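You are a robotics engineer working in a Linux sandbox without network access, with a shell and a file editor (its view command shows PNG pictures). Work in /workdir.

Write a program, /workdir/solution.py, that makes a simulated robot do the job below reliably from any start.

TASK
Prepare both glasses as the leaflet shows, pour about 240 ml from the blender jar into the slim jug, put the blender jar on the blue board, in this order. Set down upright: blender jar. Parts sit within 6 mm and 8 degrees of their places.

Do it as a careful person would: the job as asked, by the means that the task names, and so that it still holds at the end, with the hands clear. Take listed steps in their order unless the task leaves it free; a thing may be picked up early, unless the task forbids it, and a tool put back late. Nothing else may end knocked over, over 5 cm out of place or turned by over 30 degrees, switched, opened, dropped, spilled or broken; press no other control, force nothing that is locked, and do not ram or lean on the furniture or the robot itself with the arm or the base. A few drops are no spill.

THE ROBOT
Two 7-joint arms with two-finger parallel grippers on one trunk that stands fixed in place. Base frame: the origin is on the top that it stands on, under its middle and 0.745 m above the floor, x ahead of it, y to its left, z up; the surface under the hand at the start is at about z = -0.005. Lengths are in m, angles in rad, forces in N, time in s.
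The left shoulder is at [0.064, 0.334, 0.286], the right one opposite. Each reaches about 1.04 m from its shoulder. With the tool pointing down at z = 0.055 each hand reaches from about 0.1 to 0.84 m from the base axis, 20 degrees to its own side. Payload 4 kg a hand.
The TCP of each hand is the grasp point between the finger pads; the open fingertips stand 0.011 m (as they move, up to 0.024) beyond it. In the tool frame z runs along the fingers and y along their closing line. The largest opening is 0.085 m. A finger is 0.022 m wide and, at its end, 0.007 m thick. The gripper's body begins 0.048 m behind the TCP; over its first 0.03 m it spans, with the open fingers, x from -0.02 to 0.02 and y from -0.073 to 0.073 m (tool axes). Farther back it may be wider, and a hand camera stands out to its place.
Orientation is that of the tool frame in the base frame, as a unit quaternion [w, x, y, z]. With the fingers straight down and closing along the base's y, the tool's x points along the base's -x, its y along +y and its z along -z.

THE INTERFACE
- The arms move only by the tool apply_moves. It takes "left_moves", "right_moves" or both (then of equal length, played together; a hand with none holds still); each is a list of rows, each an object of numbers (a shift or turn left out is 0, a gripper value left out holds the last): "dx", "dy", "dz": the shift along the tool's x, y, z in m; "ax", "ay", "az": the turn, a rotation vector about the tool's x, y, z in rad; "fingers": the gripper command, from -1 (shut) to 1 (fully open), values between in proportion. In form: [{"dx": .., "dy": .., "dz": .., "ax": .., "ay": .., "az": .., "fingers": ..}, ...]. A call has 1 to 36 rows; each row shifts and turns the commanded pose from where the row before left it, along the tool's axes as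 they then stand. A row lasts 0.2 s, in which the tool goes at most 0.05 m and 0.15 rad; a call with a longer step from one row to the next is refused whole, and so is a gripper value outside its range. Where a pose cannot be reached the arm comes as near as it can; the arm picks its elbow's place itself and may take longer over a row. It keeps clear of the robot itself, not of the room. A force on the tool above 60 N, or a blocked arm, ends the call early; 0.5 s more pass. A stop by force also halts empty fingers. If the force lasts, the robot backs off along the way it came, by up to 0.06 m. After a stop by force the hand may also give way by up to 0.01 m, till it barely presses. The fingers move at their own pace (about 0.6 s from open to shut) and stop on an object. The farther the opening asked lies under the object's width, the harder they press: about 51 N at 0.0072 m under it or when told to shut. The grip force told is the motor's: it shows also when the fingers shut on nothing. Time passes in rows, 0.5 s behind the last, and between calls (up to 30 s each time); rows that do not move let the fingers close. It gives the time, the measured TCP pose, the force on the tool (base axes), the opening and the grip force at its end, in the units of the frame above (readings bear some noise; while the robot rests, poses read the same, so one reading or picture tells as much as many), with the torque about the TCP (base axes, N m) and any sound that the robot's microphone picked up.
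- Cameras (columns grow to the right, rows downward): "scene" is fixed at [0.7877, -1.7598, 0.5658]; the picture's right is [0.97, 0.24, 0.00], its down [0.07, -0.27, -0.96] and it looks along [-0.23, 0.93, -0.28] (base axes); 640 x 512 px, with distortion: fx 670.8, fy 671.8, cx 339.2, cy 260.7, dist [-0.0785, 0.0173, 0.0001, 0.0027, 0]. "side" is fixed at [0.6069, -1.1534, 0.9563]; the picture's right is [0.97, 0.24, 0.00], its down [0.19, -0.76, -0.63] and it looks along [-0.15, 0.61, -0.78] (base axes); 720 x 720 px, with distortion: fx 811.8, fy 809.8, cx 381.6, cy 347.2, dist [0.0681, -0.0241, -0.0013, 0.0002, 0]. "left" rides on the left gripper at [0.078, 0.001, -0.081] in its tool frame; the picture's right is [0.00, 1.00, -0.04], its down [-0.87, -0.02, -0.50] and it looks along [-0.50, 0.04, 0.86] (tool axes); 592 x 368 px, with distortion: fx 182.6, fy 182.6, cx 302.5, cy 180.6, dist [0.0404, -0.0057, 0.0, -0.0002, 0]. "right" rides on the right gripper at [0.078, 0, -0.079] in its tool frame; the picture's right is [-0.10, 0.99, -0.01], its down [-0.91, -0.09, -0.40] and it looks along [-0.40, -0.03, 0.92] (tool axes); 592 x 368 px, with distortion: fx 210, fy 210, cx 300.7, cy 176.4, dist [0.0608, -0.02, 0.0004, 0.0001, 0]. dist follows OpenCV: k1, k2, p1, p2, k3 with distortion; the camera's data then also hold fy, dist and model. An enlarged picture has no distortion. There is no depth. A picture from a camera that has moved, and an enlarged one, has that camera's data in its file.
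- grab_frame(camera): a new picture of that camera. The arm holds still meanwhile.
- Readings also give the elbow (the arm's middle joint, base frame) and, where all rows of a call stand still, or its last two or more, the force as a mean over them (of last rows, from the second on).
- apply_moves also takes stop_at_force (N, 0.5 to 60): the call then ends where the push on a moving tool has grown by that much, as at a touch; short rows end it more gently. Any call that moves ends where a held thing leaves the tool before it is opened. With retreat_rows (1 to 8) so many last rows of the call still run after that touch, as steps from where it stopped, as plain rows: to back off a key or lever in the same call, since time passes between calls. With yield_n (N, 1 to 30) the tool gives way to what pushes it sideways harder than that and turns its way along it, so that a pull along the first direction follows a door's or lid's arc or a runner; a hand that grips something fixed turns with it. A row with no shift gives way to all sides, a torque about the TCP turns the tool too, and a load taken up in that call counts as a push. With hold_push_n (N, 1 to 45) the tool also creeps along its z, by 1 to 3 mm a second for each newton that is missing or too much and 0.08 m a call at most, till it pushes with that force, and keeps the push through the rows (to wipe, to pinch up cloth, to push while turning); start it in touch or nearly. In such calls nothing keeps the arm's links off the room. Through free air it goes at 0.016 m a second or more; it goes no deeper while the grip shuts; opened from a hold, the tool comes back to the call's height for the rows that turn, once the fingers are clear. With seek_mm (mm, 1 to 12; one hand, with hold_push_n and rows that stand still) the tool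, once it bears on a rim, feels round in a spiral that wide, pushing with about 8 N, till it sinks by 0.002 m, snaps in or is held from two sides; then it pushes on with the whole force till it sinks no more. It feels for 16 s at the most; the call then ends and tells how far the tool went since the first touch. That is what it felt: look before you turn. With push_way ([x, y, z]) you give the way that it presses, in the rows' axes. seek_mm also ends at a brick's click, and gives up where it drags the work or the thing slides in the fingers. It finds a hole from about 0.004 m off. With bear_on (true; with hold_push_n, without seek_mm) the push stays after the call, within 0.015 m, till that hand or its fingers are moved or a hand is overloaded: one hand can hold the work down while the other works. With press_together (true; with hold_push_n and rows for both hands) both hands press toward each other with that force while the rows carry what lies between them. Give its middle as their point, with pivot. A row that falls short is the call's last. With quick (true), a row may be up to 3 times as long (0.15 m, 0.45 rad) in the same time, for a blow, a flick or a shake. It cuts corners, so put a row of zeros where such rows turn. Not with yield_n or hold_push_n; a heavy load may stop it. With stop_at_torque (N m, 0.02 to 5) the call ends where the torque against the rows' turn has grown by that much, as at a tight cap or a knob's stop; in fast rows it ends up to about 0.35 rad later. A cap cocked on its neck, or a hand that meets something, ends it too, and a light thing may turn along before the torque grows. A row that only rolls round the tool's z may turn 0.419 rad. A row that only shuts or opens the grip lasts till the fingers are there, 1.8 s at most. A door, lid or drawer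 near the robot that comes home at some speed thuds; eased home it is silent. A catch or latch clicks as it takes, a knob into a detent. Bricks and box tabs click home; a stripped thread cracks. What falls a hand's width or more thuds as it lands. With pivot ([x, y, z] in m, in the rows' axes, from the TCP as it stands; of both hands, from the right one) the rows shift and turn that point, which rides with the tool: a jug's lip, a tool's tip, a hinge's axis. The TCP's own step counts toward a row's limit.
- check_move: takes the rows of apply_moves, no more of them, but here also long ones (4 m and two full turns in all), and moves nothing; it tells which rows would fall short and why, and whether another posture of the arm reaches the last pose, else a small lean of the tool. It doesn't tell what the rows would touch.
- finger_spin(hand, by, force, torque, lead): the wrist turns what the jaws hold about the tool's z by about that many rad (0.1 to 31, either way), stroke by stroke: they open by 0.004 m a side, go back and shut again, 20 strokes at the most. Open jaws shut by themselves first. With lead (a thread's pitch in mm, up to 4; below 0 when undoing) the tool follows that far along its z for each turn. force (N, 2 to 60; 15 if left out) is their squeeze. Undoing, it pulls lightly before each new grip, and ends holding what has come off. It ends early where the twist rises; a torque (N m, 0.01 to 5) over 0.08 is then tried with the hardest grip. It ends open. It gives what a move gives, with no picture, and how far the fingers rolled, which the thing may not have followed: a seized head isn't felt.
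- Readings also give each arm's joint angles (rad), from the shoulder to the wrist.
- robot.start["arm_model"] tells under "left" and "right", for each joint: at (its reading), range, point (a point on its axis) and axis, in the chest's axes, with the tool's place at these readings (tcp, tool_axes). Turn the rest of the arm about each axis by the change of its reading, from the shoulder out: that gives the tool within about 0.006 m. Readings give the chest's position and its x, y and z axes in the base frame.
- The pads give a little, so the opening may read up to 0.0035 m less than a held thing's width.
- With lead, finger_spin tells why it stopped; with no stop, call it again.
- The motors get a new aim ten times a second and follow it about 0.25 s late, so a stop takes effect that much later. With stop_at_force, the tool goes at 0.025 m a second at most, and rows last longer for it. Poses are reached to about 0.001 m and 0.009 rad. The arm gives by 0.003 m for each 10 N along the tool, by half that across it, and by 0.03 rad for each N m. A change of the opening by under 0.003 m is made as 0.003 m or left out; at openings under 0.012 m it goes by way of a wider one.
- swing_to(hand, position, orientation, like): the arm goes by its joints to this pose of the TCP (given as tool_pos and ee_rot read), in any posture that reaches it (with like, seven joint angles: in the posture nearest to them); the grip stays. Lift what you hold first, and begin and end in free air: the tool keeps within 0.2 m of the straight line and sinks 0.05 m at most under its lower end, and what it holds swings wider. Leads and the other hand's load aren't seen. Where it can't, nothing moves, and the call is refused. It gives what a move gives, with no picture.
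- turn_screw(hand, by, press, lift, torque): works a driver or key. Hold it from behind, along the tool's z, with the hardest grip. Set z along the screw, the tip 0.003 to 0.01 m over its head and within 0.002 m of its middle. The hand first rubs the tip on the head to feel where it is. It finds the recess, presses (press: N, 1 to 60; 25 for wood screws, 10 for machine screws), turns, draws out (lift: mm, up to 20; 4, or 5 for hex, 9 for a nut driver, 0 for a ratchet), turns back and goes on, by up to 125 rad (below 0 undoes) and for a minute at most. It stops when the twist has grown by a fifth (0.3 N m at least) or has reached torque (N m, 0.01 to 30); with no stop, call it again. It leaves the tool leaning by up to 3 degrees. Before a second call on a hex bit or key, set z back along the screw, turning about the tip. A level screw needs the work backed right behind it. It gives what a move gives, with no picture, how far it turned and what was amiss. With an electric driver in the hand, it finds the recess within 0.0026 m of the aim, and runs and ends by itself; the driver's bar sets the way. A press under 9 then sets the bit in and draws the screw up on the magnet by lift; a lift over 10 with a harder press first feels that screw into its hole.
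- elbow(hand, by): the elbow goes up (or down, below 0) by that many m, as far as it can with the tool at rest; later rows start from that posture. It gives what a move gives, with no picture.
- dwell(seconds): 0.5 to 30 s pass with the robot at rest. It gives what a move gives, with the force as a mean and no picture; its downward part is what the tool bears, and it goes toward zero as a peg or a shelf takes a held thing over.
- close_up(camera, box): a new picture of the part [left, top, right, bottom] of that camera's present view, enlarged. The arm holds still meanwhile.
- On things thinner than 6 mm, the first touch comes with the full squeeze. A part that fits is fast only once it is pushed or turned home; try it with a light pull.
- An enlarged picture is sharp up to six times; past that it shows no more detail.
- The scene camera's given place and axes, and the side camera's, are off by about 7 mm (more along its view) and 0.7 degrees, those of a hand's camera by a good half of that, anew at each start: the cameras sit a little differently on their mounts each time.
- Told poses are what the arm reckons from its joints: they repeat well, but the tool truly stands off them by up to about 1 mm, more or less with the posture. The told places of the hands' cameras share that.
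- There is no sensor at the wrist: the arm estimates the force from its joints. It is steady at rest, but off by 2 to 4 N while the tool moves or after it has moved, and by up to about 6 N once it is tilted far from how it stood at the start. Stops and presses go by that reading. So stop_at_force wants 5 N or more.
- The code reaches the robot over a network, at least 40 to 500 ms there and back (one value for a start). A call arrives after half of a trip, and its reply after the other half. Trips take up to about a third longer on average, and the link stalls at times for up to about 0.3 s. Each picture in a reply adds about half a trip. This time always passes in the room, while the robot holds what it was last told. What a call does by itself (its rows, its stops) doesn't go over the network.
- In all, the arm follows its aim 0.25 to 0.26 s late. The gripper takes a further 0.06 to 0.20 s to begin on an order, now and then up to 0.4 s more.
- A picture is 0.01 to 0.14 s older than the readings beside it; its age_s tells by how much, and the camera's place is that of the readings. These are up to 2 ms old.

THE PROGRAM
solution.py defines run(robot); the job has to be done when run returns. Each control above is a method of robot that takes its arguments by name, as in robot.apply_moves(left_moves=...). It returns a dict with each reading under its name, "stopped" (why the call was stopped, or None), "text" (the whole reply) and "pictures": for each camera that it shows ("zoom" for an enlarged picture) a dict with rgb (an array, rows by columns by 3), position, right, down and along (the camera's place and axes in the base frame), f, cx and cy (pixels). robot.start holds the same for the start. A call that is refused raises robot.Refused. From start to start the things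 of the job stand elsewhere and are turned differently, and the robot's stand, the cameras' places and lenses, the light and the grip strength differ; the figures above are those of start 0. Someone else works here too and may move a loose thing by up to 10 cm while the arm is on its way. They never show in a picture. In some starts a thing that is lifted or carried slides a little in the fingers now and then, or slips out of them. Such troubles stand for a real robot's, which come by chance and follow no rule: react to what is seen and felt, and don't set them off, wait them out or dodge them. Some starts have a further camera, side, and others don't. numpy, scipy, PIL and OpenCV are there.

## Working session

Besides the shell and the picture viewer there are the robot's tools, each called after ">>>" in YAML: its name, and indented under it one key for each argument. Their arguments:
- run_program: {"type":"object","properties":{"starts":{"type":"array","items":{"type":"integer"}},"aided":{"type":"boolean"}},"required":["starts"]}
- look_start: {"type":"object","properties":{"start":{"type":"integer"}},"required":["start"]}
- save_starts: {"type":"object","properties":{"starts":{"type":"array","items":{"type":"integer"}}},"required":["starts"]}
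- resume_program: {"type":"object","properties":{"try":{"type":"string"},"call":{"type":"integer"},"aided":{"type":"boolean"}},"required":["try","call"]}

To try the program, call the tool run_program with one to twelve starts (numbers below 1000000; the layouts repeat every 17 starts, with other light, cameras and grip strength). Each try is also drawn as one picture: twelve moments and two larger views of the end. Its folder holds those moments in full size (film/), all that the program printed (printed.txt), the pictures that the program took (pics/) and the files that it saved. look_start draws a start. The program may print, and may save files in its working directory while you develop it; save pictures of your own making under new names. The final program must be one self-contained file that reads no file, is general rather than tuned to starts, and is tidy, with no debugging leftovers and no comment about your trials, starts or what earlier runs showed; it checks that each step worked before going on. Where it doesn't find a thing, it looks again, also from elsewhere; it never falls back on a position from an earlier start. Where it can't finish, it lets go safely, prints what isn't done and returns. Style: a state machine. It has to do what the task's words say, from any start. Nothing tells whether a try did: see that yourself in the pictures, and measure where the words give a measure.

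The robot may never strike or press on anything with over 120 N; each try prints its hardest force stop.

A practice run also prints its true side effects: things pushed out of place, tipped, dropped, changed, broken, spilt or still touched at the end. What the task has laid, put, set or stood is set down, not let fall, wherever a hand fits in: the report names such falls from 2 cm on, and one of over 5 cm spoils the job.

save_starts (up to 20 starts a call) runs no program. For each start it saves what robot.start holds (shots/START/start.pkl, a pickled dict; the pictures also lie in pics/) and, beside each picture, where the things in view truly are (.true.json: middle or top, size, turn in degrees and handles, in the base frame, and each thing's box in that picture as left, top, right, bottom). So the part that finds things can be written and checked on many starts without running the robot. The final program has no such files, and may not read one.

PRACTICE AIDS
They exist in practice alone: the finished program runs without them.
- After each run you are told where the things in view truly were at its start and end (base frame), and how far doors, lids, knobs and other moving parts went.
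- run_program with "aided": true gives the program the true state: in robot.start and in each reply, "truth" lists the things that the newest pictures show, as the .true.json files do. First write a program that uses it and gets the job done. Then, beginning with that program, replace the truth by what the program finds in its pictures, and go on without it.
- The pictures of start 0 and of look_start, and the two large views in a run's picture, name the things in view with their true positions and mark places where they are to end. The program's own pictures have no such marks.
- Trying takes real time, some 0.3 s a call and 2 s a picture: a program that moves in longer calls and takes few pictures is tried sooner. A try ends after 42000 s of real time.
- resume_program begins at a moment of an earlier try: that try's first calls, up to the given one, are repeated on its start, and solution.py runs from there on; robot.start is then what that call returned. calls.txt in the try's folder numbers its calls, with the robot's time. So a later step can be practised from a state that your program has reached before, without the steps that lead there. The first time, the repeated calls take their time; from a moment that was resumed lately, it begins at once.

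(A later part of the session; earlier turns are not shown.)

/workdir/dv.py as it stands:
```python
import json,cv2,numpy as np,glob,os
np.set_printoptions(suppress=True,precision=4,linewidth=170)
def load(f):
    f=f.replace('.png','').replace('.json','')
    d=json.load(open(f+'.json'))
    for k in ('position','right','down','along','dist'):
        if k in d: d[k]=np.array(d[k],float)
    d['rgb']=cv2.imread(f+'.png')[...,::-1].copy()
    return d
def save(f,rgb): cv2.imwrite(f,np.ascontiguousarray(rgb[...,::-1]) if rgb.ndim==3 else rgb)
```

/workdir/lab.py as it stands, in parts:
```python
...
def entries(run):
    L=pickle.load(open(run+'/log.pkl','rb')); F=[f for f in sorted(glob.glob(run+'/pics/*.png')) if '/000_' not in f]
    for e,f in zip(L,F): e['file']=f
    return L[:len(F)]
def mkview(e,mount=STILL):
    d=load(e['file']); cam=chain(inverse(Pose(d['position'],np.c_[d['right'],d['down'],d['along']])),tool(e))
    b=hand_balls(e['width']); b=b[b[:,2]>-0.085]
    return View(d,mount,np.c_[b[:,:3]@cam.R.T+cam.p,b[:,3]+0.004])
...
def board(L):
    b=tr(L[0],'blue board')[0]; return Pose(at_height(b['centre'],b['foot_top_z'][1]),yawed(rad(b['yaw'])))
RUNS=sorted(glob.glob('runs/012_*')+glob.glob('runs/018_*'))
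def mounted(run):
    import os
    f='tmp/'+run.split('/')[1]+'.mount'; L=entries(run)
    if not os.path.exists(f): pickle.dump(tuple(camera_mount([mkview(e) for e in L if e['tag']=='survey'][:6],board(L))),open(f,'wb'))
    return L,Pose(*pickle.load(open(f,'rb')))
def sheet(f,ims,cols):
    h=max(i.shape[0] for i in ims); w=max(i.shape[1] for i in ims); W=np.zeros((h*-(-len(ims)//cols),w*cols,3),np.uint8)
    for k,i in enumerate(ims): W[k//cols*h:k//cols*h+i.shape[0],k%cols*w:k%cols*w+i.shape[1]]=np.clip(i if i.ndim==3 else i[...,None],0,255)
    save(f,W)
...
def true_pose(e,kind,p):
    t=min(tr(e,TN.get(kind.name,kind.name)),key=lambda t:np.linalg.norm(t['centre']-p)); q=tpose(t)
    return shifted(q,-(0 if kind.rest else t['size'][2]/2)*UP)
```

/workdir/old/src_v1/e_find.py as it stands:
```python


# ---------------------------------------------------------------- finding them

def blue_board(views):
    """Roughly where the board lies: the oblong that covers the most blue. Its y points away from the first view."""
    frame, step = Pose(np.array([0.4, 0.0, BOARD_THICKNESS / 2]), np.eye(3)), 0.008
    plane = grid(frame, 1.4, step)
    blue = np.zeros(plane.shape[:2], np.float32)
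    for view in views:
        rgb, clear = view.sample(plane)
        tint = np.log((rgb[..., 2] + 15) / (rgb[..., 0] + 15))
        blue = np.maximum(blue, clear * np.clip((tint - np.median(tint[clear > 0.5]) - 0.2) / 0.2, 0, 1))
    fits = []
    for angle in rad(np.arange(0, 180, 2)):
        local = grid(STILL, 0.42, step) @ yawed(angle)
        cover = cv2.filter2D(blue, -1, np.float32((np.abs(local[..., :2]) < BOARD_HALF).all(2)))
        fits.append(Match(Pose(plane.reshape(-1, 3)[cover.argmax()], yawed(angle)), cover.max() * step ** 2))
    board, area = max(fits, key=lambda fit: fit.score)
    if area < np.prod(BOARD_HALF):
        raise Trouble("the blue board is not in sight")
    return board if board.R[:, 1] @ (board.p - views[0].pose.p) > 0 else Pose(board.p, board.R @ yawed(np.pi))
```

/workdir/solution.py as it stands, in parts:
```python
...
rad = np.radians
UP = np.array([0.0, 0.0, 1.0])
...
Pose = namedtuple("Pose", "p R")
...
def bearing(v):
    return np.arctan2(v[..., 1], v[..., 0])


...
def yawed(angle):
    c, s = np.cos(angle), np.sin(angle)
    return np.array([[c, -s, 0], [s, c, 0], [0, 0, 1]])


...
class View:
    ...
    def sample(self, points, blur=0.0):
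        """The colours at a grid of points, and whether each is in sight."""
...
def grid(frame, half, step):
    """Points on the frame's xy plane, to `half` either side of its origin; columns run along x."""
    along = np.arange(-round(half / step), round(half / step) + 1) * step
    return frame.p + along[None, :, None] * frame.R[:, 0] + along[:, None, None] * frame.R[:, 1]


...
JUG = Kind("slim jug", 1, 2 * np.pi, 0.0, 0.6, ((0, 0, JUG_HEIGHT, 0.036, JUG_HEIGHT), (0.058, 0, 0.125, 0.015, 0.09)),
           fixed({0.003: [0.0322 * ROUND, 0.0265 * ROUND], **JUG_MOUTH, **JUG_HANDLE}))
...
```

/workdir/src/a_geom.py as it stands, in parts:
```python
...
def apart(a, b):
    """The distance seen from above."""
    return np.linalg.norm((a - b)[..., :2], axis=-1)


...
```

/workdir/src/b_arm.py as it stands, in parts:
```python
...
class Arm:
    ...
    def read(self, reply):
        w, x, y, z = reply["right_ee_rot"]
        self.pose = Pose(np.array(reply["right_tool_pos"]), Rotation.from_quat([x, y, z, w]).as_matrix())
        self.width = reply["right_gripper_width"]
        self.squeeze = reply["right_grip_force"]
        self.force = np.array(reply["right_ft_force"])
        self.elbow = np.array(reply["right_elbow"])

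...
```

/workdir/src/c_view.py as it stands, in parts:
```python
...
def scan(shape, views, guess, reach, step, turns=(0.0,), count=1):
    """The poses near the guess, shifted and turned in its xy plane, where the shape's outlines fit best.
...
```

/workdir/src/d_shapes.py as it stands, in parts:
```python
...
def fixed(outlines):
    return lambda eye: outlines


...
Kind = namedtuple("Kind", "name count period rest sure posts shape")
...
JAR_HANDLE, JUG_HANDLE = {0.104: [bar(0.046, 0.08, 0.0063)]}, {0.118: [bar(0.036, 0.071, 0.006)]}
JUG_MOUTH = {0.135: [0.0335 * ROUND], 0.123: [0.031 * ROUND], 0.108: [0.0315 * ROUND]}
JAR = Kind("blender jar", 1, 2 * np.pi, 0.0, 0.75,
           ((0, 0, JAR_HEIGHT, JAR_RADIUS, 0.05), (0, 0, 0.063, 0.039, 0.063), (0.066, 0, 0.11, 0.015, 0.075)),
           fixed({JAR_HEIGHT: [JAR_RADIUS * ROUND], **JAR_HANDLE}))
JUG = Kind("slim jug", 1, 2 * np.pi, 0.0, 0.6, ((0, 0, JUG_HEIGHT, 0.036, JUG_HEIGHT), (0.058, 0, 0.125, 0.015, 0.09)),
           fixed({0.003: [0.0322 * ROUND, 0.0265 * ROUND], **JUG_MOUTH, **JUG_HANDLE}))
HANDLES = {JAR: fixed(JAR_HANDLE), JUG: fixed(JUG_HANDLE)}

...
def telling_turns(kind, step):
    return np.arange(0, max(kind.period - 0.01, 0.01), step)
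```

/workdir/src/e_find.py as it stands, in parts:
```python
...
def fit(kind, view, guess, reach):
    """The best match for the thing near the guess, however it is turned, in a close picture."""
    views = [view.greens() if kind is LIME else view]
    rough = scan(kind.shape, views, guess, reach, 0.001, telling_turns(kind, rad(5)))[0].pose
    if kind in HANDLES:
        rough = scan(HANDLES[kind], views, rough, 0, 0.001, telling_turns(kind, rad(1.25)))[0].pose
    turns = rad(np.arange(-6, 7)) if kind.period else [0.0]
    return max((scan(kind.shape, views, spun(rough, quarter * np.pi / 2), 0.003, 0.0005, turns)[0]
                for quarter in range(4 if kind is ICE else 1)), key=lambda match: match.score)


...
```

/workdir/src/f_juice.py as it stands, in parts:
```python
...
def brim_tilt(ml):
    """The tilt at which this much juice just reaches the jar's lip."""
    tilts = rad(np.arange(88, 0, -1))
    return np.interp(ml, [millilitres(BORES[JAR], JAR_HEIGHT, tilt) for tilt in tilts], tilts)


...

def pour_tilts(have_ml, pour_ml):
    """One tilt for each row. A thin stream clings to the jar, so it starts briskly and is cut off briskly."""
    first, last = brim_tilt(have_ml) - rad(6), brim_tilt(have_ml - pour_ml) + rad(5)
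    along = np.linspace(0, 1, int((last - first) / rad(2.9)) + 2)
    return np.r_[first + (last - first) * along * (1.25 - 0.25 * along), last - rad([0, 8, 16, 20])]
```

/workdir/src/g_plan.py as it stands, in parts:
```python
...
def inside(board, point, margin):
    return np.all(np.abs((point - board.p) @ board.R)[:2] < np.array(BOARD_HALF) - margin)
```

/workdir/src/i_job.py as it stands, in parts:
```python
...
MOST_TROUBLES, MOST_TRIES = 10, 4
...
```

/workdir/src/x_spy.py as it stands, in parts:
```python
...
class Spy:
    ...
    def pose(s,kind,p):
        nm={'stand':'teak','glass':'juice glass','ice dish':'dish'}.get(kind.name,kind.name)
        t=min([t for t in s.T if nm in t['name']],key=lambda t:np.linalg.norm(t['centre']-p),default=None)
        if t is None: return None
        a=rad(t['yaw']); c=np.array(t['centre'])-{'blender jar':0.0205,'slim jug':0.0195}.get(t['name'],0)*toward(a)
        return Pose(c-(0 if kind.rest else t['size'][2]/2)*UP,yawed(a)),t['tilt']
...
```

```bash
cd /workdir; for r in runs/022_*; do echo $r; grep -v -e '^ *$' -e ^END $r/printed.txt | cut -c1-210 | tail -n +8; done
```

```text
runs/022_start22
GAUGE 22 t66 
   26 fit blender jar 1.38 [-0.   0.3] 2 true[ 0.3 -0.1  0.5] y0 t0
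   28 fit blender jar 1.62 [ 0.3 -0.3] 3 true[0.  0.2 0.5] y-2 t0
   30 fit blender jar 1.52 [-0.5 -1. ] -2 true[0.7 0.9 0.5] y2 t0
   30 level [0.09   1.7082] 290 ml
TAKE_JAR 30 t82 
   32 fit slim jug 1.16 [1. 0.] 34 true[-0.1  0.6  0. ] y-1 t0
   34 fit blender jar 1.34 [ 0.2 -0.2] 0 true[0.  0.1 0.5] y0 t0
   38 grasp b-10 s0 f1 w 0.0127 67.7 F [-0.5  1.4  1.7] true[ 0.1 -0.2  0.4] y0 t0 j3 0.4
TURN_JAR 38 t107 
TAKE_JAR 41 t113 
   43 fit slim jug 1.10 [0.1 0.4] -0 true[-0.2  0.2  0. ] y-1 t0
   45 fit blender jar 1.39 [0.  1.7] -2 true[-0.6  0.1  0.5] y-0 t0
   45 side -34 skew -10 upright strain 0.14
   49 grasp b30 s0 f0 w 0.0125 68.1 F [ 1.7  1.4 -1.2] true[-1.3 -0.3 -0.8] y1 t0 j3 -0.5
AIM_JAR 49 t135 
   51 carry b30 s0 f0 w 0.0125 67.2 F [ 2.   0.9 -5.7] true[ 3.8  0.5 -5.7] y0 t6 j3 -0.6
   52 inhand 1.50 sag 5.3 [ 9.7  0.8 -8.6] [(6, array([ 0.5, -0.4,  1. ]))]
   52 mouth 0.56 [ 0.8  0.6 -0. ]
POUR 52 t141 
   52 tilts [290. 240.] [23.5 27.1 30.5 33.9 37.1 40.3 43.5 46.5 49.5 52.3 55.1 57.9 60.5 63.1 65.6 68.  70.3 72.6 74.7 74.7 66.7 58.7 54.7]
   55 pour b35 s-0 f0 w 0.0125 67.8 F [ 2.3  0.9 -2.5] true[ 1.1 -1.   1.5] y-0 t1 j3 -0.6
PARK 57 t157 
   59 carry b35 s-0 f0 w 0.0125 67.6 F [ 1.5  0.2 -4.4] true[ 0.8 -0.7  1.7] y-0 t1 j3 -0.6
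   60 lower b35 s-0 f0 w 0.0125 67.7 F [-0.7 -0.2  1.8] true[ 0.6 -1.   1.7] y-0 t1 j3 -0.6
GAUGE 62 t175 
   64 fit blender jar 1.16 [ 0.9 -1.2] 0 true[-0.6  0.2  0.5] y-0 t0
   66 fit blender jar 1.35 [0.3 0.6] 2 true[-1.  -0.4  0.5] y-2 t0
   68 fit blender jar 1.24 [-0.5 -0.8] -3 true[-0.1  1.   0.5] y2 t0
   68 level [0.0363 1.7383] 54 ml
   70 fit slim jug 0.58 [-0.2 -0.2] 0 true[0.  0.4 0. ] y-1 t0
   86 survey stand:1 blender jar:1 saucer:1 saucer:1 ice dish:2 glass:1 glass:0 slim jug:1 lime wheel:5 lime wheel:9 ice cube:6 ice cube:6 saucer:160 saucer:213 glass:147 glass:179 lime wheel:198 lime wheel:383
   90 fit slim jug 0.57 [ 0.5 -0.8] 3 true[0.2 0.4 0. ] y-1 t0
   92 fit slim jug 0.33 [15.1 -7.6] 5 true[-266.5   23.1    0. ] y-47 t0
   96 fit slim jug 0.56 [10.  16.7] 138 true[ 12.3 316.8   0. ] y-105 t0
   112 survey stand:1 blender jar:2 saucer:1 saucer:1 ice dish:2 glass:0 glass:1 slim jug:1 lime wheel:7 lime wheel:8 ice cube:6 ice cube:6 saucer:160 saucer:213 glass:147 glass:179 lime wheel:198 lime wheel:38
   116 fit slim jug 0.56 [0.5 0.5] 47 true[-0.   0.2  0. ] y-1 t0
   120 fit slim jug 0.10 [ 7.9 14.3] -5 true[209.1 211.7   0. ] y-132 t0
   124 fit slim jug 0.18 [ 12.8 -13. ] 8 true[-23.8  76.3   0. ] y150 t0
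gauge: no slim jug is found
RECOVER 124 t346 
GAUGE 126 t352 
   128 fit blender jar 1.15 [1.9 0.5] 9 true[-0.5  0.1  0.5] y-1 t0
   130 fit blender jar 1.38 [0.9 0.5] 2 true[-1.4 -0.3  0.5] y-3 t0
   132 fit blender jar 1.21 [-0.1 -0.9] -3 true[-0.4  0.9  0.5] y2 t0
   132 level [0.0364 1.5878] 55 ml
   148 survey stand:1 blender jar:2 saucer:1 saucer:1 ice dish:2 glass:2 glass:0 slim jug:1 lime wheel:5 lime wheel:8 ice cube:6 ice cube:6 saucer:160 saucer:213 glass:147 glass:179 lime wheel:198 lime wheel:38
   152 fit slim jug 0.58 [0.4 0.7] 51 true[-0.1  0.1  0. ] y-1 t0
   156 fit slim jug 0.14 [ 17.2 -21.6] 85 true[ 239.  -200.6    0. ] y139 t0
   158 fit slim jug 0.34 [12.2 -7.9] -12 true[-267.9   13.4    0. ] y-45 t0
   174 survey stand:1 blender jar:2 saucer:1 saucer:1 ice dish:2 glass:0 glass:1 slim jug:0 lime wheel:5 lime wheel:10 ice cube:6 ice cube:6 saucer:160 saucer:213 glass:147 glass:179 lime wheel:198 lime wheel:3
   178 fit slim jug 0.56 [ 0.  -0.2] 36 true[0.2 0.3 0. ] y-1 t0
   182 fit slim jug 0.57 [  1.6 -18.3] -131 true[-234.9 -213.9    0. ] y29 t0
   184 fit slim jug 0.34 [14.8 -9.3] -19 true[-265.8  -29.3    0. ] y-36 t0
gauge: no slim jug is found
RECOVER 184 t512 
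GAUGE 186 t517 
   188 fit blender jar 1.16 [1.8 0.4] 11 true[-0.3  0.2  0.5] y-1 t0
   190 fit blender jar 1.35 [1.  0.3] 2 true[-1.3 -0.1  0.5] y-2 t0
   192 fit blender jar 1.24 [ 0.  -0.7] -3 true[-0.4  0.8  0.5] y2 t0
   192 level [0.0365 1.6166] 55 ml
   208 survey stand:1 blender jar:1 saucer:1 saucer:1 ice dish:2 glass:0 glass:1 slim jug:1 lime wheel:5 lime wheel:8 ice cube:6 ice cube:6 saucer:160 saucer:213 glass:147 glass:179 lime wheel:198 lime wheel:38
   212 fit slim jug 0.56 [0.5 0.5] 33 true[0.  0.1 0. ] y-1 t0
   216 fit slim jug 0.11 [ 13.8 -15.2] 87 true[ 229.2 -205.1    0. ] y137 t0
   218 fit slim jug 0.36 [  3.6 -11.7] -68 true[-267.7    4.1    0. ] y-43 t0
   234 survey stand:1 blender jar:1 saucer:1 saucer:1 ice dish:2 glass:2 glass:0 slim jug:1 lime wheel:5 lime wheel:8 ice cube:6 ice cube:6 saucer:160 saucer:213 glass:147 glass:179 lime wheel:198 lime wheel:38
   238 fit slim jug 0.59 [ 0.6 -0.4] 3 true[0.  0.1 0. ] y-1 t0
   242 fit slim jug 0.33 [10.7 -3.9] -12 true[-264.6  -41.8    0. ] y-33 t0
   244 fit slim jug 0.36 [-19.4 -10.5] 11 true[-313.2   17.4    0. ] y-48 t0
gauge: no slim jug is found
RECOVER 244 t674 
GAUGE 246 t679 
   248 fit blender jar 1.11 [0.8 1.1] 11 true[-0.4 -0.1  0.5] y-0 t0
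   250 fit blender jar 1.31 [0.6 0.2] 2 true[-1.  -0.3  0.5] y-2 t0
   252 fit blender jar 1.24 [-0.  -0.9] -3 true[-0.4  0.8  0.5] y2 t0
   252 level [0.0364 1.5584] 55 ml
   268 survey stand:1 blender jar:2 saucer:1 saucer:1 ice dish:2 glass:0 glass:1 slim jug:1 lime wheel:7 lime wheel:7 ice cube:6 ice cube:6 saucer:160 saucer:213 glass:148 glass:179 lime wheel:198 lime wheel:38
   272 fit slim jug 0.56 [ 0.6 -0.9] -7 true[-0.   0.3  0. ] y-1 t0
   276 fit slim jug 0.35 [12.7 -6.4] -23 true[-264.   -36.8    0. ] y-34 t0
   278 fit slim jug 0.10 [ 17.6 -10.5] 88 true[ 232.9 -206.2    0. ] y137 t0
   294 survey stand:1 blender jar:1 saucer:1 saucer:1 ice dish:2 glass:1 glass:0 slim jug:1 lime wheel:4 lime wheel:7 ice cube:6 ice cube:6 saucer:160 saucer:213 glass:147 glass:179 lime wheel:198 lime wheel:38
   298 fit slim jug 0.58 [0.6 0.6] 50 true[-0.   0.2  0. ] y-1 t0
   302 fit slim jug 0.12 [ 12.4 -19.2] 78 true[ 233.2 -200.9    0. ] y139 t0
   304 fit slim jug 0.33 [ 9.1 -6.5] -27 true[-265.7  -34.1    0. ] y-35 t0
gauge: no slim jug is found
RECOVER 304 t834 
GAUGE 306 t842 
   308 fit blender jar 1.16 [0.1 0.7] 4 true[-0.6  0.2  0.5] y-0 t0
   310 fit blender jar 1.35 [0.5 0.3] 2 true[-1.2 -0.1  0.5] y-3 t0
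   312 fit blender jar 1.24 [-0.2 -0.9] -3 true[-0.5  1.   0.5] y2 t0
   312 level [0.0365 1.5841] 55 ml
   328 survey stand:1 blender jar:1 saucer:1 saucer:1 ice dish:2 glass:0 glass:2 slim jug:1 lime wheel:5 lime wheel:9 ice cube:6 ice cube:6 saucer:160 saucer:213 glass:147 glass:179 lime wheel:198 lime wheel:38
   332 fit slim jug 0.56 [ 0.6 -0.7] 4 true[-0.1  0.4  0. ] y-1 t0
   334 fit slim jug 0.38 [ -4.8 -15.8] -102 true[-266.4   -9.6    0. ] y-42 t0
   338 fit slim jug 0.57 [  4.9 -18.9] -131 true[-238.1 -208.9    0. ] y29 t0
   354 survey stand:1 blender jar:2 saucer:1 saucer:1 ice dish:2 glass:0 glass:1 slim jug:1 lime wheel:5 lime wheel:9 ice cube:6 ice cube:6 saucer:160 saucer:213 glass:147 glass:179 lime wheel:198 lime wheel:38
   358 fit slim jug 0.57 [ 0.7 -0.4] -8 true[0.  0.2 0. ] y-1 t0
   362 fit slim jug 0.09 [ 8.1 12.6] -11 true[208.1 211.1   0. ] y-132 t0
   364 fit slim jug 0.36 [  7.8 -11.3] -58 true[-267.8    1.5    0. ] y-43 t0
gauge: no slim jug is found
RECOVER 364 t998 
GAUGE 366 t1006 
   368 fit blender jar 1.09 [1.9 0.8] 8 true[-0.5 -0.2  0.5] y-0 t0
   370 fit blender jar 1.32 [0.6 0.2] 2 true[-1.1 -0.4  0.5] y-2 t0
   372 fit blender jar 1.26 [-0.3 -1.4] -3 true[-0.3  1.2  0.5] y2 t0
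   372 level [0.0364 1.6813] 54 ml
   388 survey stand:1 blender jar:1 saucer:1 saucer:1 ice dish:2 glass:2 glass:0 slim jug:1 lime wheel:5 lime wheel:8 ice cube:6 ice cube:6 saucer:160 saucer:213 glass:147 glass:179 lime wheel:198 lime wheel:38
   392 fit slim jug 0.57 [0.2 0.8] 52 true[-0.1  0.1  0. ] y-1 t0
   396 fit slim jug 0.14 [ 19.7 -21.3] 85 true[ 235.4 -204.6    0. ] y139 t0
   398 fit slim jug 0.34 [13.5 -6.6] -1 true[-267.9   15.     0. ] y-45 t0
   414 survey stand:1 blender jar:2 saucer:1 saucer:1 ice dish:2 glass:0 glass:1 slim jug:0 lime wheel:7 lime wheel:8 ice cube:6 ice cube:6 saucer:160 saucer:213 glass:147 glass:179 lime wheel:198 lime wheel:38
   418 fit slim jug 0.57 [ 0.2 -0.3] 35 true[0.1 0.4 0. ] y-1 t0
   422 fit slim jug 0.55 [ -0.5 -19. ] 83 true[314.5  42.4   0. ] y175 t0
   424 fit slim jug 0.33 [16.  -4.7] -13 true[-263.3  -50.2    0. ] y-32 t0
gauge: no slim jug is found
RECOVER 424 t1166 
GAUGE 426 t1171 
   428 fit blender jar 1.11 [1.9 0.6] 10 true[-0.5  0.   0.5] y-0 t0
   430 fit blender jar 1.32 [0.6 0.2] 2 true[-1.1 -0.1  0.5] y-2 t0
   432 fit blender jar 1.25 [-0.1 -1.1] -3 true[-0.5  1.1  0.5] y2 t0
   432 level [0.0364 1.6684] 54 ml
   448 survey stand:1 blender jar:1 saucer:1 saucer:1 ice dish:2 glass:1 glass:0 slim jug:0 lime wheel:5 lime wheel:7 ice cube:6 ice cube:6 saucer:160 saucer:213 glass:147 glass:179 lime wheel:198 lime wheel:38
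   452 fit slim jug 0.57 [ 0.  -0.2] 51 true[0.4 0.  0. ] y-1 t0
   456 fit slim jug 0.12 [  9.6 -20.4] 78 true[ 238.1 -199.4    0. ] y139 t0
   458 fit slim jug 0.35 [  3.8 -11.4] -69 true[-267.9    3.5    0. ] y-43 t0
   474 survey stand:1 blender jar:1 saucer:1 saucer:1 ice dish:2 glass:1 glass:0 slim jug:1 lime wheel:5 lime wheel:9 ice cube:6 ice cube:6 saucer:160 saucer:213 glass:147 glass:179 lime wheel:198 lime wheel:38
   478 fit slim jug 0.57 [ 0.6 -0.9] 3 true[0.1 0.2 0. ] y-1 t0
   482 fit slim jug 0.38 [19.4  2.9] -6 true[-276.2  -22.6    0. ] y-39 t0
   484 fit slim jug 0.58 [  2.2 -20.7] -10 true[ -4.8 317.    0. ] y-102 t0
gauge: no slim jug is found
RECOVER 484 t1325 
GAUGE 486 t1334 
   488 fit blender jar 1.07 [1.9 0.5] 12 true[-0.5  0.2  0.5] y-0 t0
   490 fit blender jar 1.33 [0.6 0.6] 2 true[-1.1 -0.5  0.5] y-2 t0
   492 fit blender jar 1.21 [-0.  -0.9] -3 true[-0.5  1.   0.5] y2 t0
   492 level [0.0364 1.6411] 55 ml
   508 survey stand:1 blender jar:1 saucer:1 saucer:1 ice dish:2 glass:0 glass:1 slim jug:0 lime wheel:5 lime wheel:7 ice cube:6 ice cube:6 saucer:160 saucer:213 glass:148 glass:179 lime wheel:198 lime wheel:38
   512 fit slim jug 0.58 [0.2 0. ] 48 true[0.3 0.3 0. ] y-1 t0
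   516 fit slim jug 0.33 [-4.5 13.6] -126 true[101.7 246.1   0. ] y-155 t0
   518 fit slim jug 0.10 [ 8.6 15. ] -5 true[209.  212.7   0. ] y-132 t0
   534 survey stand:1 blender jar:1 saucer:1 saucer:1 ice dish:2 glass:1 glass:0 slim jug:1 lime wheel:4 lime wheel:8 ice cube:6 ice cube:6 saucer:160 saucer:213 glass:147 glass:179 lime wheel:198 lime wheel:38
   538 fit slim jug 0.58 [0.2 0.5] 50 true[-0.   0.2  0. ] y-1 t0
   542 fit slim jug 0.13 [ 14.7 -20.1] 79 true[ 232.1 -203.1    0. ] y138 t0
   544 fit slim jug 0.34 [11.1 -7. ] -26 true[-264.   -43.5    0. ] y-33 t0
gauge: no slim jug is found
RECOVER 544 t1489 
GAUGE 546 t1497 
   548 fit blender jar 1.11 [-0.2  1. ] 4 true[-0.2  0.2  0.5] y-0 t0
   550 fit blender jar 1.32 [0.9 0.4] 2 true[-1.2 -0.2  0.5] y-3 t0
   552 fit blender jar 1.26 [ 0.1 -0.8] -3 true[-0.4  1.   0.5] y2 t0
   552 level [0.0364 1.6357] 55 ml
   568 survey stand:1 blender jar:1 saucer:1 saucer:0 ice dish:2 glass:0 glass:1 slim jug:0 lime wheel:5 lime wheel:9 ice cube:6 ice cube:6 saucer:160 saucer:213 glass:147 glass:179 lime wheel:198 lime wheel:38
   572 fit slim jug 0.58 [0.3 0.1] 47 true[-0.   0.3  0. ] y-1 t0
   576 fit slim jug 0.57 [  2.5 -17.7] -131 true[-236.4 -211.7    0. ] y29 t0
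   578 fit slim jug 0.34 [-10.8 -13.8] -109 true[-265.   -32.4    0. ] y-35 t0
   594 survey stand:1 blender jar:1 saucer:1 saucer:1 ice dish:2 glass:0 glass:2 slim jug:1 lime wheel:6 lime wheel:8 ice cube:6 ice cube:6 saucer:160 saucer:213 glass:147 glass:179 lime wheel:198 lime wheel:38
   598 fit slim jug 0.57 [0.6 0.2] 33 true[-0.   0.3  0. ] y-1 t0
   602 fit slim jug 0.09 [ 8.2 10.7] -11 true[207.8 210.    0. ] y-132 t0
   604 fit slim jug 0.35 [  6.6 -11.6] -59 true[-267.2    4.1    0. ] y-43 t0
gauge: no slim jug is found
RECOVER 604 t1653 
GAUGE 606 t1661 
   608 fit blender jar 1.14 [1.8 0.6] 8 true[-0.5 -0.1  0.5] y-0 t0
   610 fit blender jar 1.31 [0.7 0.1] 2 true[-1.2 -0.2  0.5] y-2 t0
   612 fit blender jar 1.25 [-0.1 -1.2] -2 true[-0.4  1.1  0.5] y2 t0
   612 level [0.0364 1.6654] 54 ml
   628 survey stand:1 blender jar:1 saucer:1 saucer:1 ice dish:2 glass:2 glass:0 slim jug:1 lime wheel:5 lime wheel:8 ice cube:6 ice cube:6 saucer:160 saucer:213 glass:147 glass:179 lime wheel:198 lime wheel:38
   632 fit slim jug 0.57 [ 0.4 -0.6] 3 true[0.1 0.3 0. ] y-1 t0
   634 fit slim jug 0.33 [17.2 -4.2] -5 true[-273.9  -13.3    0. ] y-40 t0
   638 fit slim jug 0.15 [ 21.2 -20.5] 86 true[ 236.6 -205.5    0. ] y139 t0
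   654 survey stand:1 blender jar:2 saucer:1 saucer:1 ice dish:2 glass:0 glass:1 slim jug:0 lime wheel:7 lime wheel:7 ice cube:6 ice cube:6 saucer:160 saucer:213 glass:147 glass:179 lime wheel:198 lime wheel:38
   658 fit slim jug 0.58 [ 0.1 -0.1] 35 true[0.2 0.3 0. ] y-1 t0
   662 fit slim jug 0.56 [ -1.9 -19.4] -122 true[-261.4 -179.     0. ] y21 t0
   664 fit slim jug 0.35 [12.7 -5.3] -25 true[-263.   -43.4    0. ] y-33 t0
gauge: no slim jug is found
RECOVER 664 t1817 
WITHDRAW 664 t1817 
FIN 665 1823.4 385.705067804
Traceback (most recent call last):
  File "solution.py", line 1307, in run
    try: job.run()
         ~~~~~~~^^
  File "solution.py", line 953, in run
    state = state()
  File "solution.py", line 1280, in g
    if after: after(r,*a,**k)
              ~~~~~^^^^^^^^^^
  File "solution.py", line 1328, in <lambda>
    _hook(Job,'withdraw',after=lambda r,j:(side_zoom(spy,j.bench.loose[JUG][0].p+0.07*UP,0.085),j.eye.picture_of(JUG,j.bench.loose[JUG][0],0.08)))
                                                         ~~~~~~~~~~~~~~~~~~^^^
IndexError: list index out of range
```

```bash
cd /workdir
python - <<'E'
from lab import *
L=entries('runs/022_start22')
ims=[]
for e in L:
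    if e['n'] in (52,56,57,64,66,70):
        im=load(e['file'])['rgb']; s=min(592/im.shape[1],400/im.shape[0]); ims.append(cv2.resize(im,None,fx=s,fy=s))
sheet('tmp/a.png',ims,3)
import os
for e in L:
    if e['n'] in (52,56,57,64): print(e['n'],e['file'],time.ctime(os.path.getmtime(e['file'])))
E
```

```text
52 runs/022_start22/pics/069_right.png Thu Jan  1 00:00:00 1970
56 runs/022_start22/pics/074_zoom.png Thu Jan  1 00:00:00 1970
57 runs/022_start22/pics/075_right.png Thu Jan  1 00:00:00 1970
64 runs/022_start22/pics/084_zoom.png Thu Jan  1 00:00:00 1970
```

View /workdir/tmp/a.png

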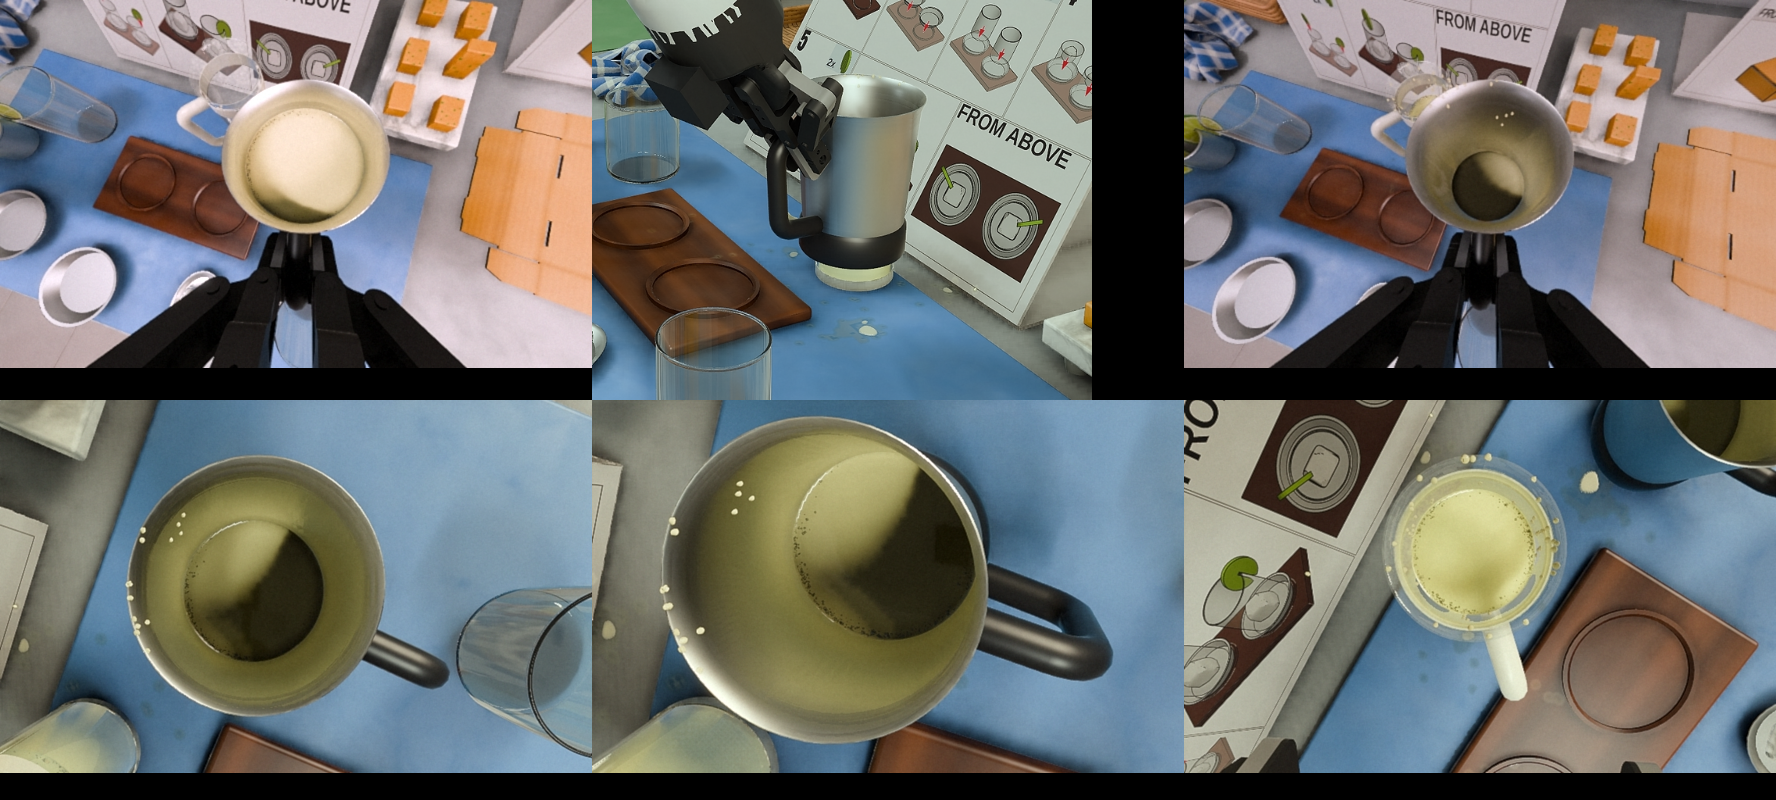

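```bash
cd /workdir; for r in 008 009; do tail -22 runs/${r}_start0/solution.py | grep -E 'THS|BACK|ths|back=' ; done; sed -n 50,57p runs/022_start22/calls.txt; python - <<'E'
from lab import *
L=entries('runs/022_start22')
e=[e for e in L if e['n']==70][0]; v=mkview(e,Pose(*e['mount'])); q=true_pose(e,JUG,np.zeros(3)); B=board(L)
f=Pose(q.p+0.136*UP,yawed(bearing(B.R[:,0])+rad(-34)))
a=v.sample(grid(f,0.06,0.0002))[0][::-1]
b=cv2.resize(load('runs/009_start0/pics/020_zoom.png')['rgb'],None,fx=1.17,fy=1.17)
sheet('tmp/a.png',[a,b],2)
E
```

```text
RATE=2.0;END=63;HOLD=2;BACK=([20,30,45,70],[0.018,0.012,0.012,0.012])
        back=np.interp(th,*BACK); s=rad(th+5)
    ths=list(np.arange(20+RATE,END,RATE))+[END]*HOLD+[END-7,END-14,END-20]
    t0=a.r['time']; follow(a,[pose(t) for t in ths]); print(len(ths),a.r['time']-t0,things(a.r,'blender jar')[0]['tilt'])
THS=[22,25,29,33,36.5,39.5,42.5,45,47.5,50,52.5,55,57.5,60,62.5,65,66,66,58,50,48];BACK=([20,28,45,70],[0.010,0.0,0.003,0.006])
        back=np.interp(th,*BACK); s=rad(th+5)
    ths=THS
    t0=a.r['time']; follow(a,[pose(t) for t in ths]); print(len(ths),a.r['time']-t0,things(a.r,'blender jar')[0]['tilt'])
50 136.9 s apply_moves
51 140.6 s apply_moves
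52 140.8 s grab_frame
53 146.6 s apply_moves
54 152.5 s apply_moves
55 157.2 s apply_moves
56 157.4 s close_up
57 157.8 s grab_frame
```

View /workdir/tmp/a.png

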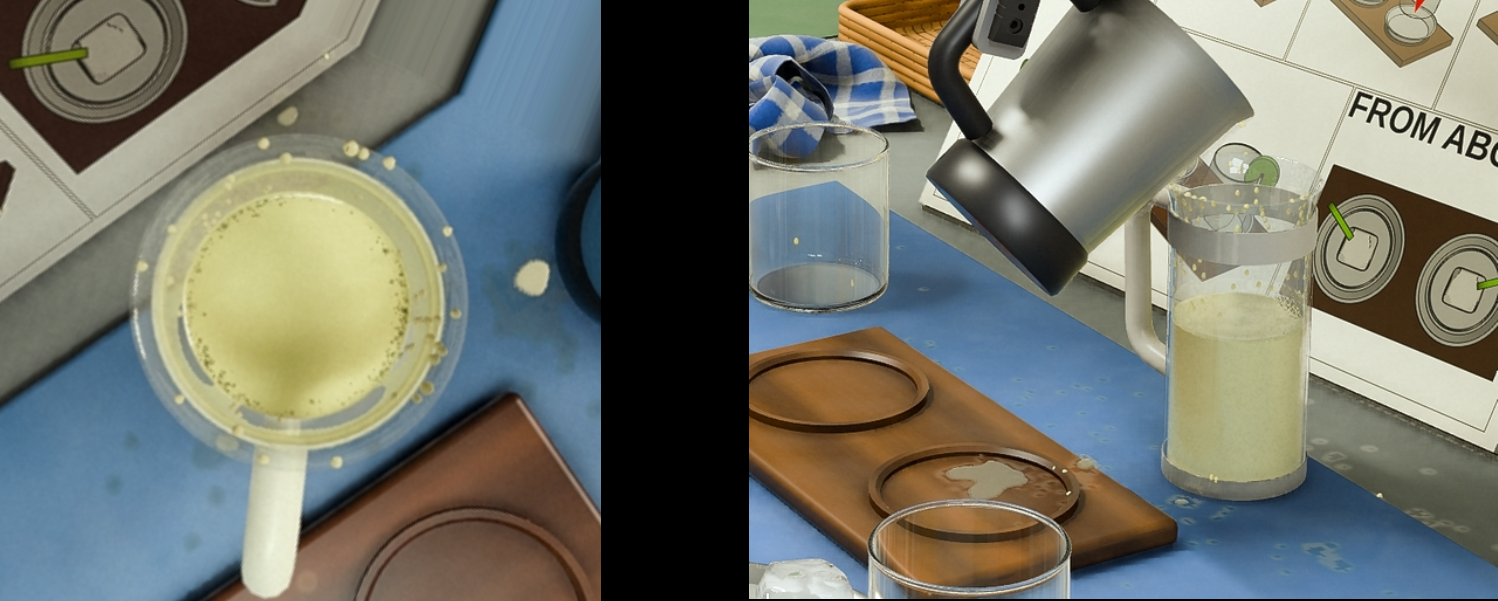

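```bash
cd /workdir && python - <<'E'
s=open('src/f_juice.py').read()
a=s.index('def pour_tilts')
s=s[:a]+'''def pour_tilts(have_ml, pour_ml):
    """One tilt for each row. A thin stream clings to the jar and a thick one is wider than the jug,
    so the stream starts briskly, keeps an even flow and is cut off briskly."""
    first, last = brim_tilt(have_ml), brim_tilt(have_ml - pour_ml) + rad(5.5)
    steady = [brim_tilt(ml) + rad(8.5) for ml in np.arange(have_ml, have_ml - pour_ml, -11)]
    return np.r_[first + rad([-6, 1.5]), [tilt for tilt in steady if tilt < last], last - rad([0, 0, 8, 16, 20])]
'''
open('src/f_juice.py','w').write(s)
s=open('src/d_shapes.py').read()
s=s.replace('JUG = Kind("slim jug", 1, 2 * np.pi, 0.0, 0.6,','JUG = Kind("slim jug", 1, 2 * np.pi, 0.0, 0.7,')
s=s.replace('HANDLES = {JAR: fixed(JAR_HANDLE), JUG: fixed(JUG_HANDLE)}','FULL_JUG = JUG._replace(sure=0.5, shape=fixed({**JUG_MOUTH, **JUG_HANDLE}))\nHANDLES = {JAR.name: fixed(JAR_HANDLE), JUG.name: fixed(JUG_HANDLE)}')
open('src/d_shapes.py','w').write(s)
s=open('src/e_find.py').read()
s=s.replace("if kind in HANDLES","if kind.name in HANDLES").replace("HANDLES[kind]","HANDLES[kind.name]")
open('src/e_find.py','w').write(s)
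E
cat > t21.py <<'E'
from lab import *
np.set_printoptions(suppress=True,precision=1,linewidth=200)
print(np.degrees(pour_tilts(290,240)))
for run in sorted(glob.glob('runs/02[012]_*')):
    for e in entries(run):
        if e['guess'] and e['guess'][0]=='slim jug' and e['n']<200:
            g=Pose(*e['guess'][1:]); v=mkview(e,Pose(*e['mount'])); q=true_pose(e,JUG,g.p); m=fit(FULL_JUG,v,g,0.02)
            print(run[5:],e['n'],'%.2f'%m.score,(m.pose.p-q.p)[:2]*1000,[round(float(scan(fixed({z:l}),[v],m.pose,0,0.0005)[0].score),2) for z,l in JUG.shape(0).items()])
E
python t21.py
```

```text
[23.6 31.1 38.1 40.5 42.8 45.  47.1 49.2 51.1 52.9 54.7 56.4 58.  59.5 61.  62.5 64.1 65.7 67.3 69.  70.7 72.5 74.5 75.3 75.3 67.3 59.3 55.3]
020_start22 193 1.08 [0.9 0.1] [1.37, 0.94, 1.34, 1.05, 1.2]
021_start13 26 1.09 [-1.   0.1] [1.63, 1.11, 0.9, 1.17, 1.46]
021_start22 26 1.08 [ 0.6 -0.2] [1.43, 1.0, 1.5, 0.98, 1.14]
021_start22 40 1.08 [ 0.7 -0.1] [1.42, 1.05, 1.43, 0.98, 0.66]
022_start22 32 1.10 [0.  0.5] [1.36, 0.98, 1.48, 1.15, 1.49]
022_start22 43 1.03 [-0.1  0.2] [1.4, 0.88, 1.27, 1.09, 1.41]
022_start22 70 0.83 [0.3 0.3] [0.07, 0.8, 1.01, 0.67, 1.53]
022_start22 90 0.83 [0.2 0.3] [0.08, 0.76, 0.82, 0.9, 1.52]
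022_start22 92 0.43 [-194.5 -192.2] [0.19, 0.36, 0.47, 0.47, -0.02]
022_start22 96 0.77 [-308.1  -74.5] [0.17, 0.36, 0.82, 1.42, 0.1]
022_start22 116 0.81 [0.3 0.1] [0.07, 0.8, 0.99, 0.66, 1.2]
022_start22 120 0.13 [-295.4   12.9] [-0.03, -0.01, 0.12, 0.08, 0.76]
022_start22 124 0.22 [ 65.3 -50.5] [0.05, 0.15, 0.08, 0.23, 1.09]
022_start22 152 0.86 [-0.1  0.1] [0.08, 0.87, 0.91, 0.82, 1.42]
022_start22 156 0.15 [-292.9   26.6] [-0.04, 0.02, 0.07, 0.07, 0.89]
022_start22 158 0.50 [-197.7 -194.5] [0.26, 0.25, 0.59, 0.7, 0.35]
022_start22 178 0.82 [0.1 0.3] [0.08, 0.78, 0.81, 0.9, 1.4]
022_start22 182 0.77 [-308.5  -76.3] [0.16, 0.41, 0.74, 1.38, 0.07]
022_start22 184 0.43 [-194.8 -191.1] [0.21, 0.37, 0.47, 0.49, 0.05]
```

```bash
cd /workdir && cat > t22.py <<'E'
from lab import *
for run in RUNS+['runs/020_start3','runs/022_start22']:
    L=entries(run)
    if 'mount' in L[-1] and run>'runs/020': M=Pose(*L[-1]['mount'])
    else: L,M=mounted(run)
    E=[e for e in L if e['tag']=='survey'][:8]; V=[mkview(e,M) for e in E]; B=board(L); q=true_pose(E[-1],JUG,B.p); out=[]
    others=[np.array(t['centre']) for t in E[-1]['truth'] if any(k in t['name'] for k in ('saucer','juice glass'))]+[true_pose(E[-1],JAR,B.p).p]
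    for k in (JUG,FULL_JUG):
        ms=[m for m in scan(k.shape,V,B,0.42,0.002,telling_turns(k,rad(15)),16) if inside(B,m.pose.p,0) and all(apart(m.pose.p,o)>0.03 for o in others)]
        out.append('%.2f / %.2f'%(max([m.score for m in ms if apart(m.pose.p,q.p)<0.01],default=0),max([m.score for m in ms if apart(m.pose.p,q.p)>0.01],default=0)))
    print(run,len(V),*out,sep='   ')
E
python t22.py
```

```text
runs/012_start1   6   0.62 / 0.26   0.61 / 0.35
runs/012_start11   6   0.84 / 0.23   0.89 / 0.31
runs/012_start5   6   0.51 / 0.24   0.52 / 0.29
runs/012_start9   6   0.54 / 0.28   0.52 / 0.36
runs/018_start0   6   0.72 / 0.24   0.74 / 0.33
runs/018_start13   6   0.75 / 0.29   0.75 / 0.28
runs/018_start22   6   0.63 / 0.23   0.66 / 0.30
runs/018_start3   6   0.63 / 0.22   0.67 / 0.36
runs/018_start7   6   0.65 / 0.26   0.64 / 0.37
runs/020_start3   8   0.52 / 0.22   0.52 / 0.36
runs/022_start22   8   0.64 / 0.21   0.67 / 0.32
```

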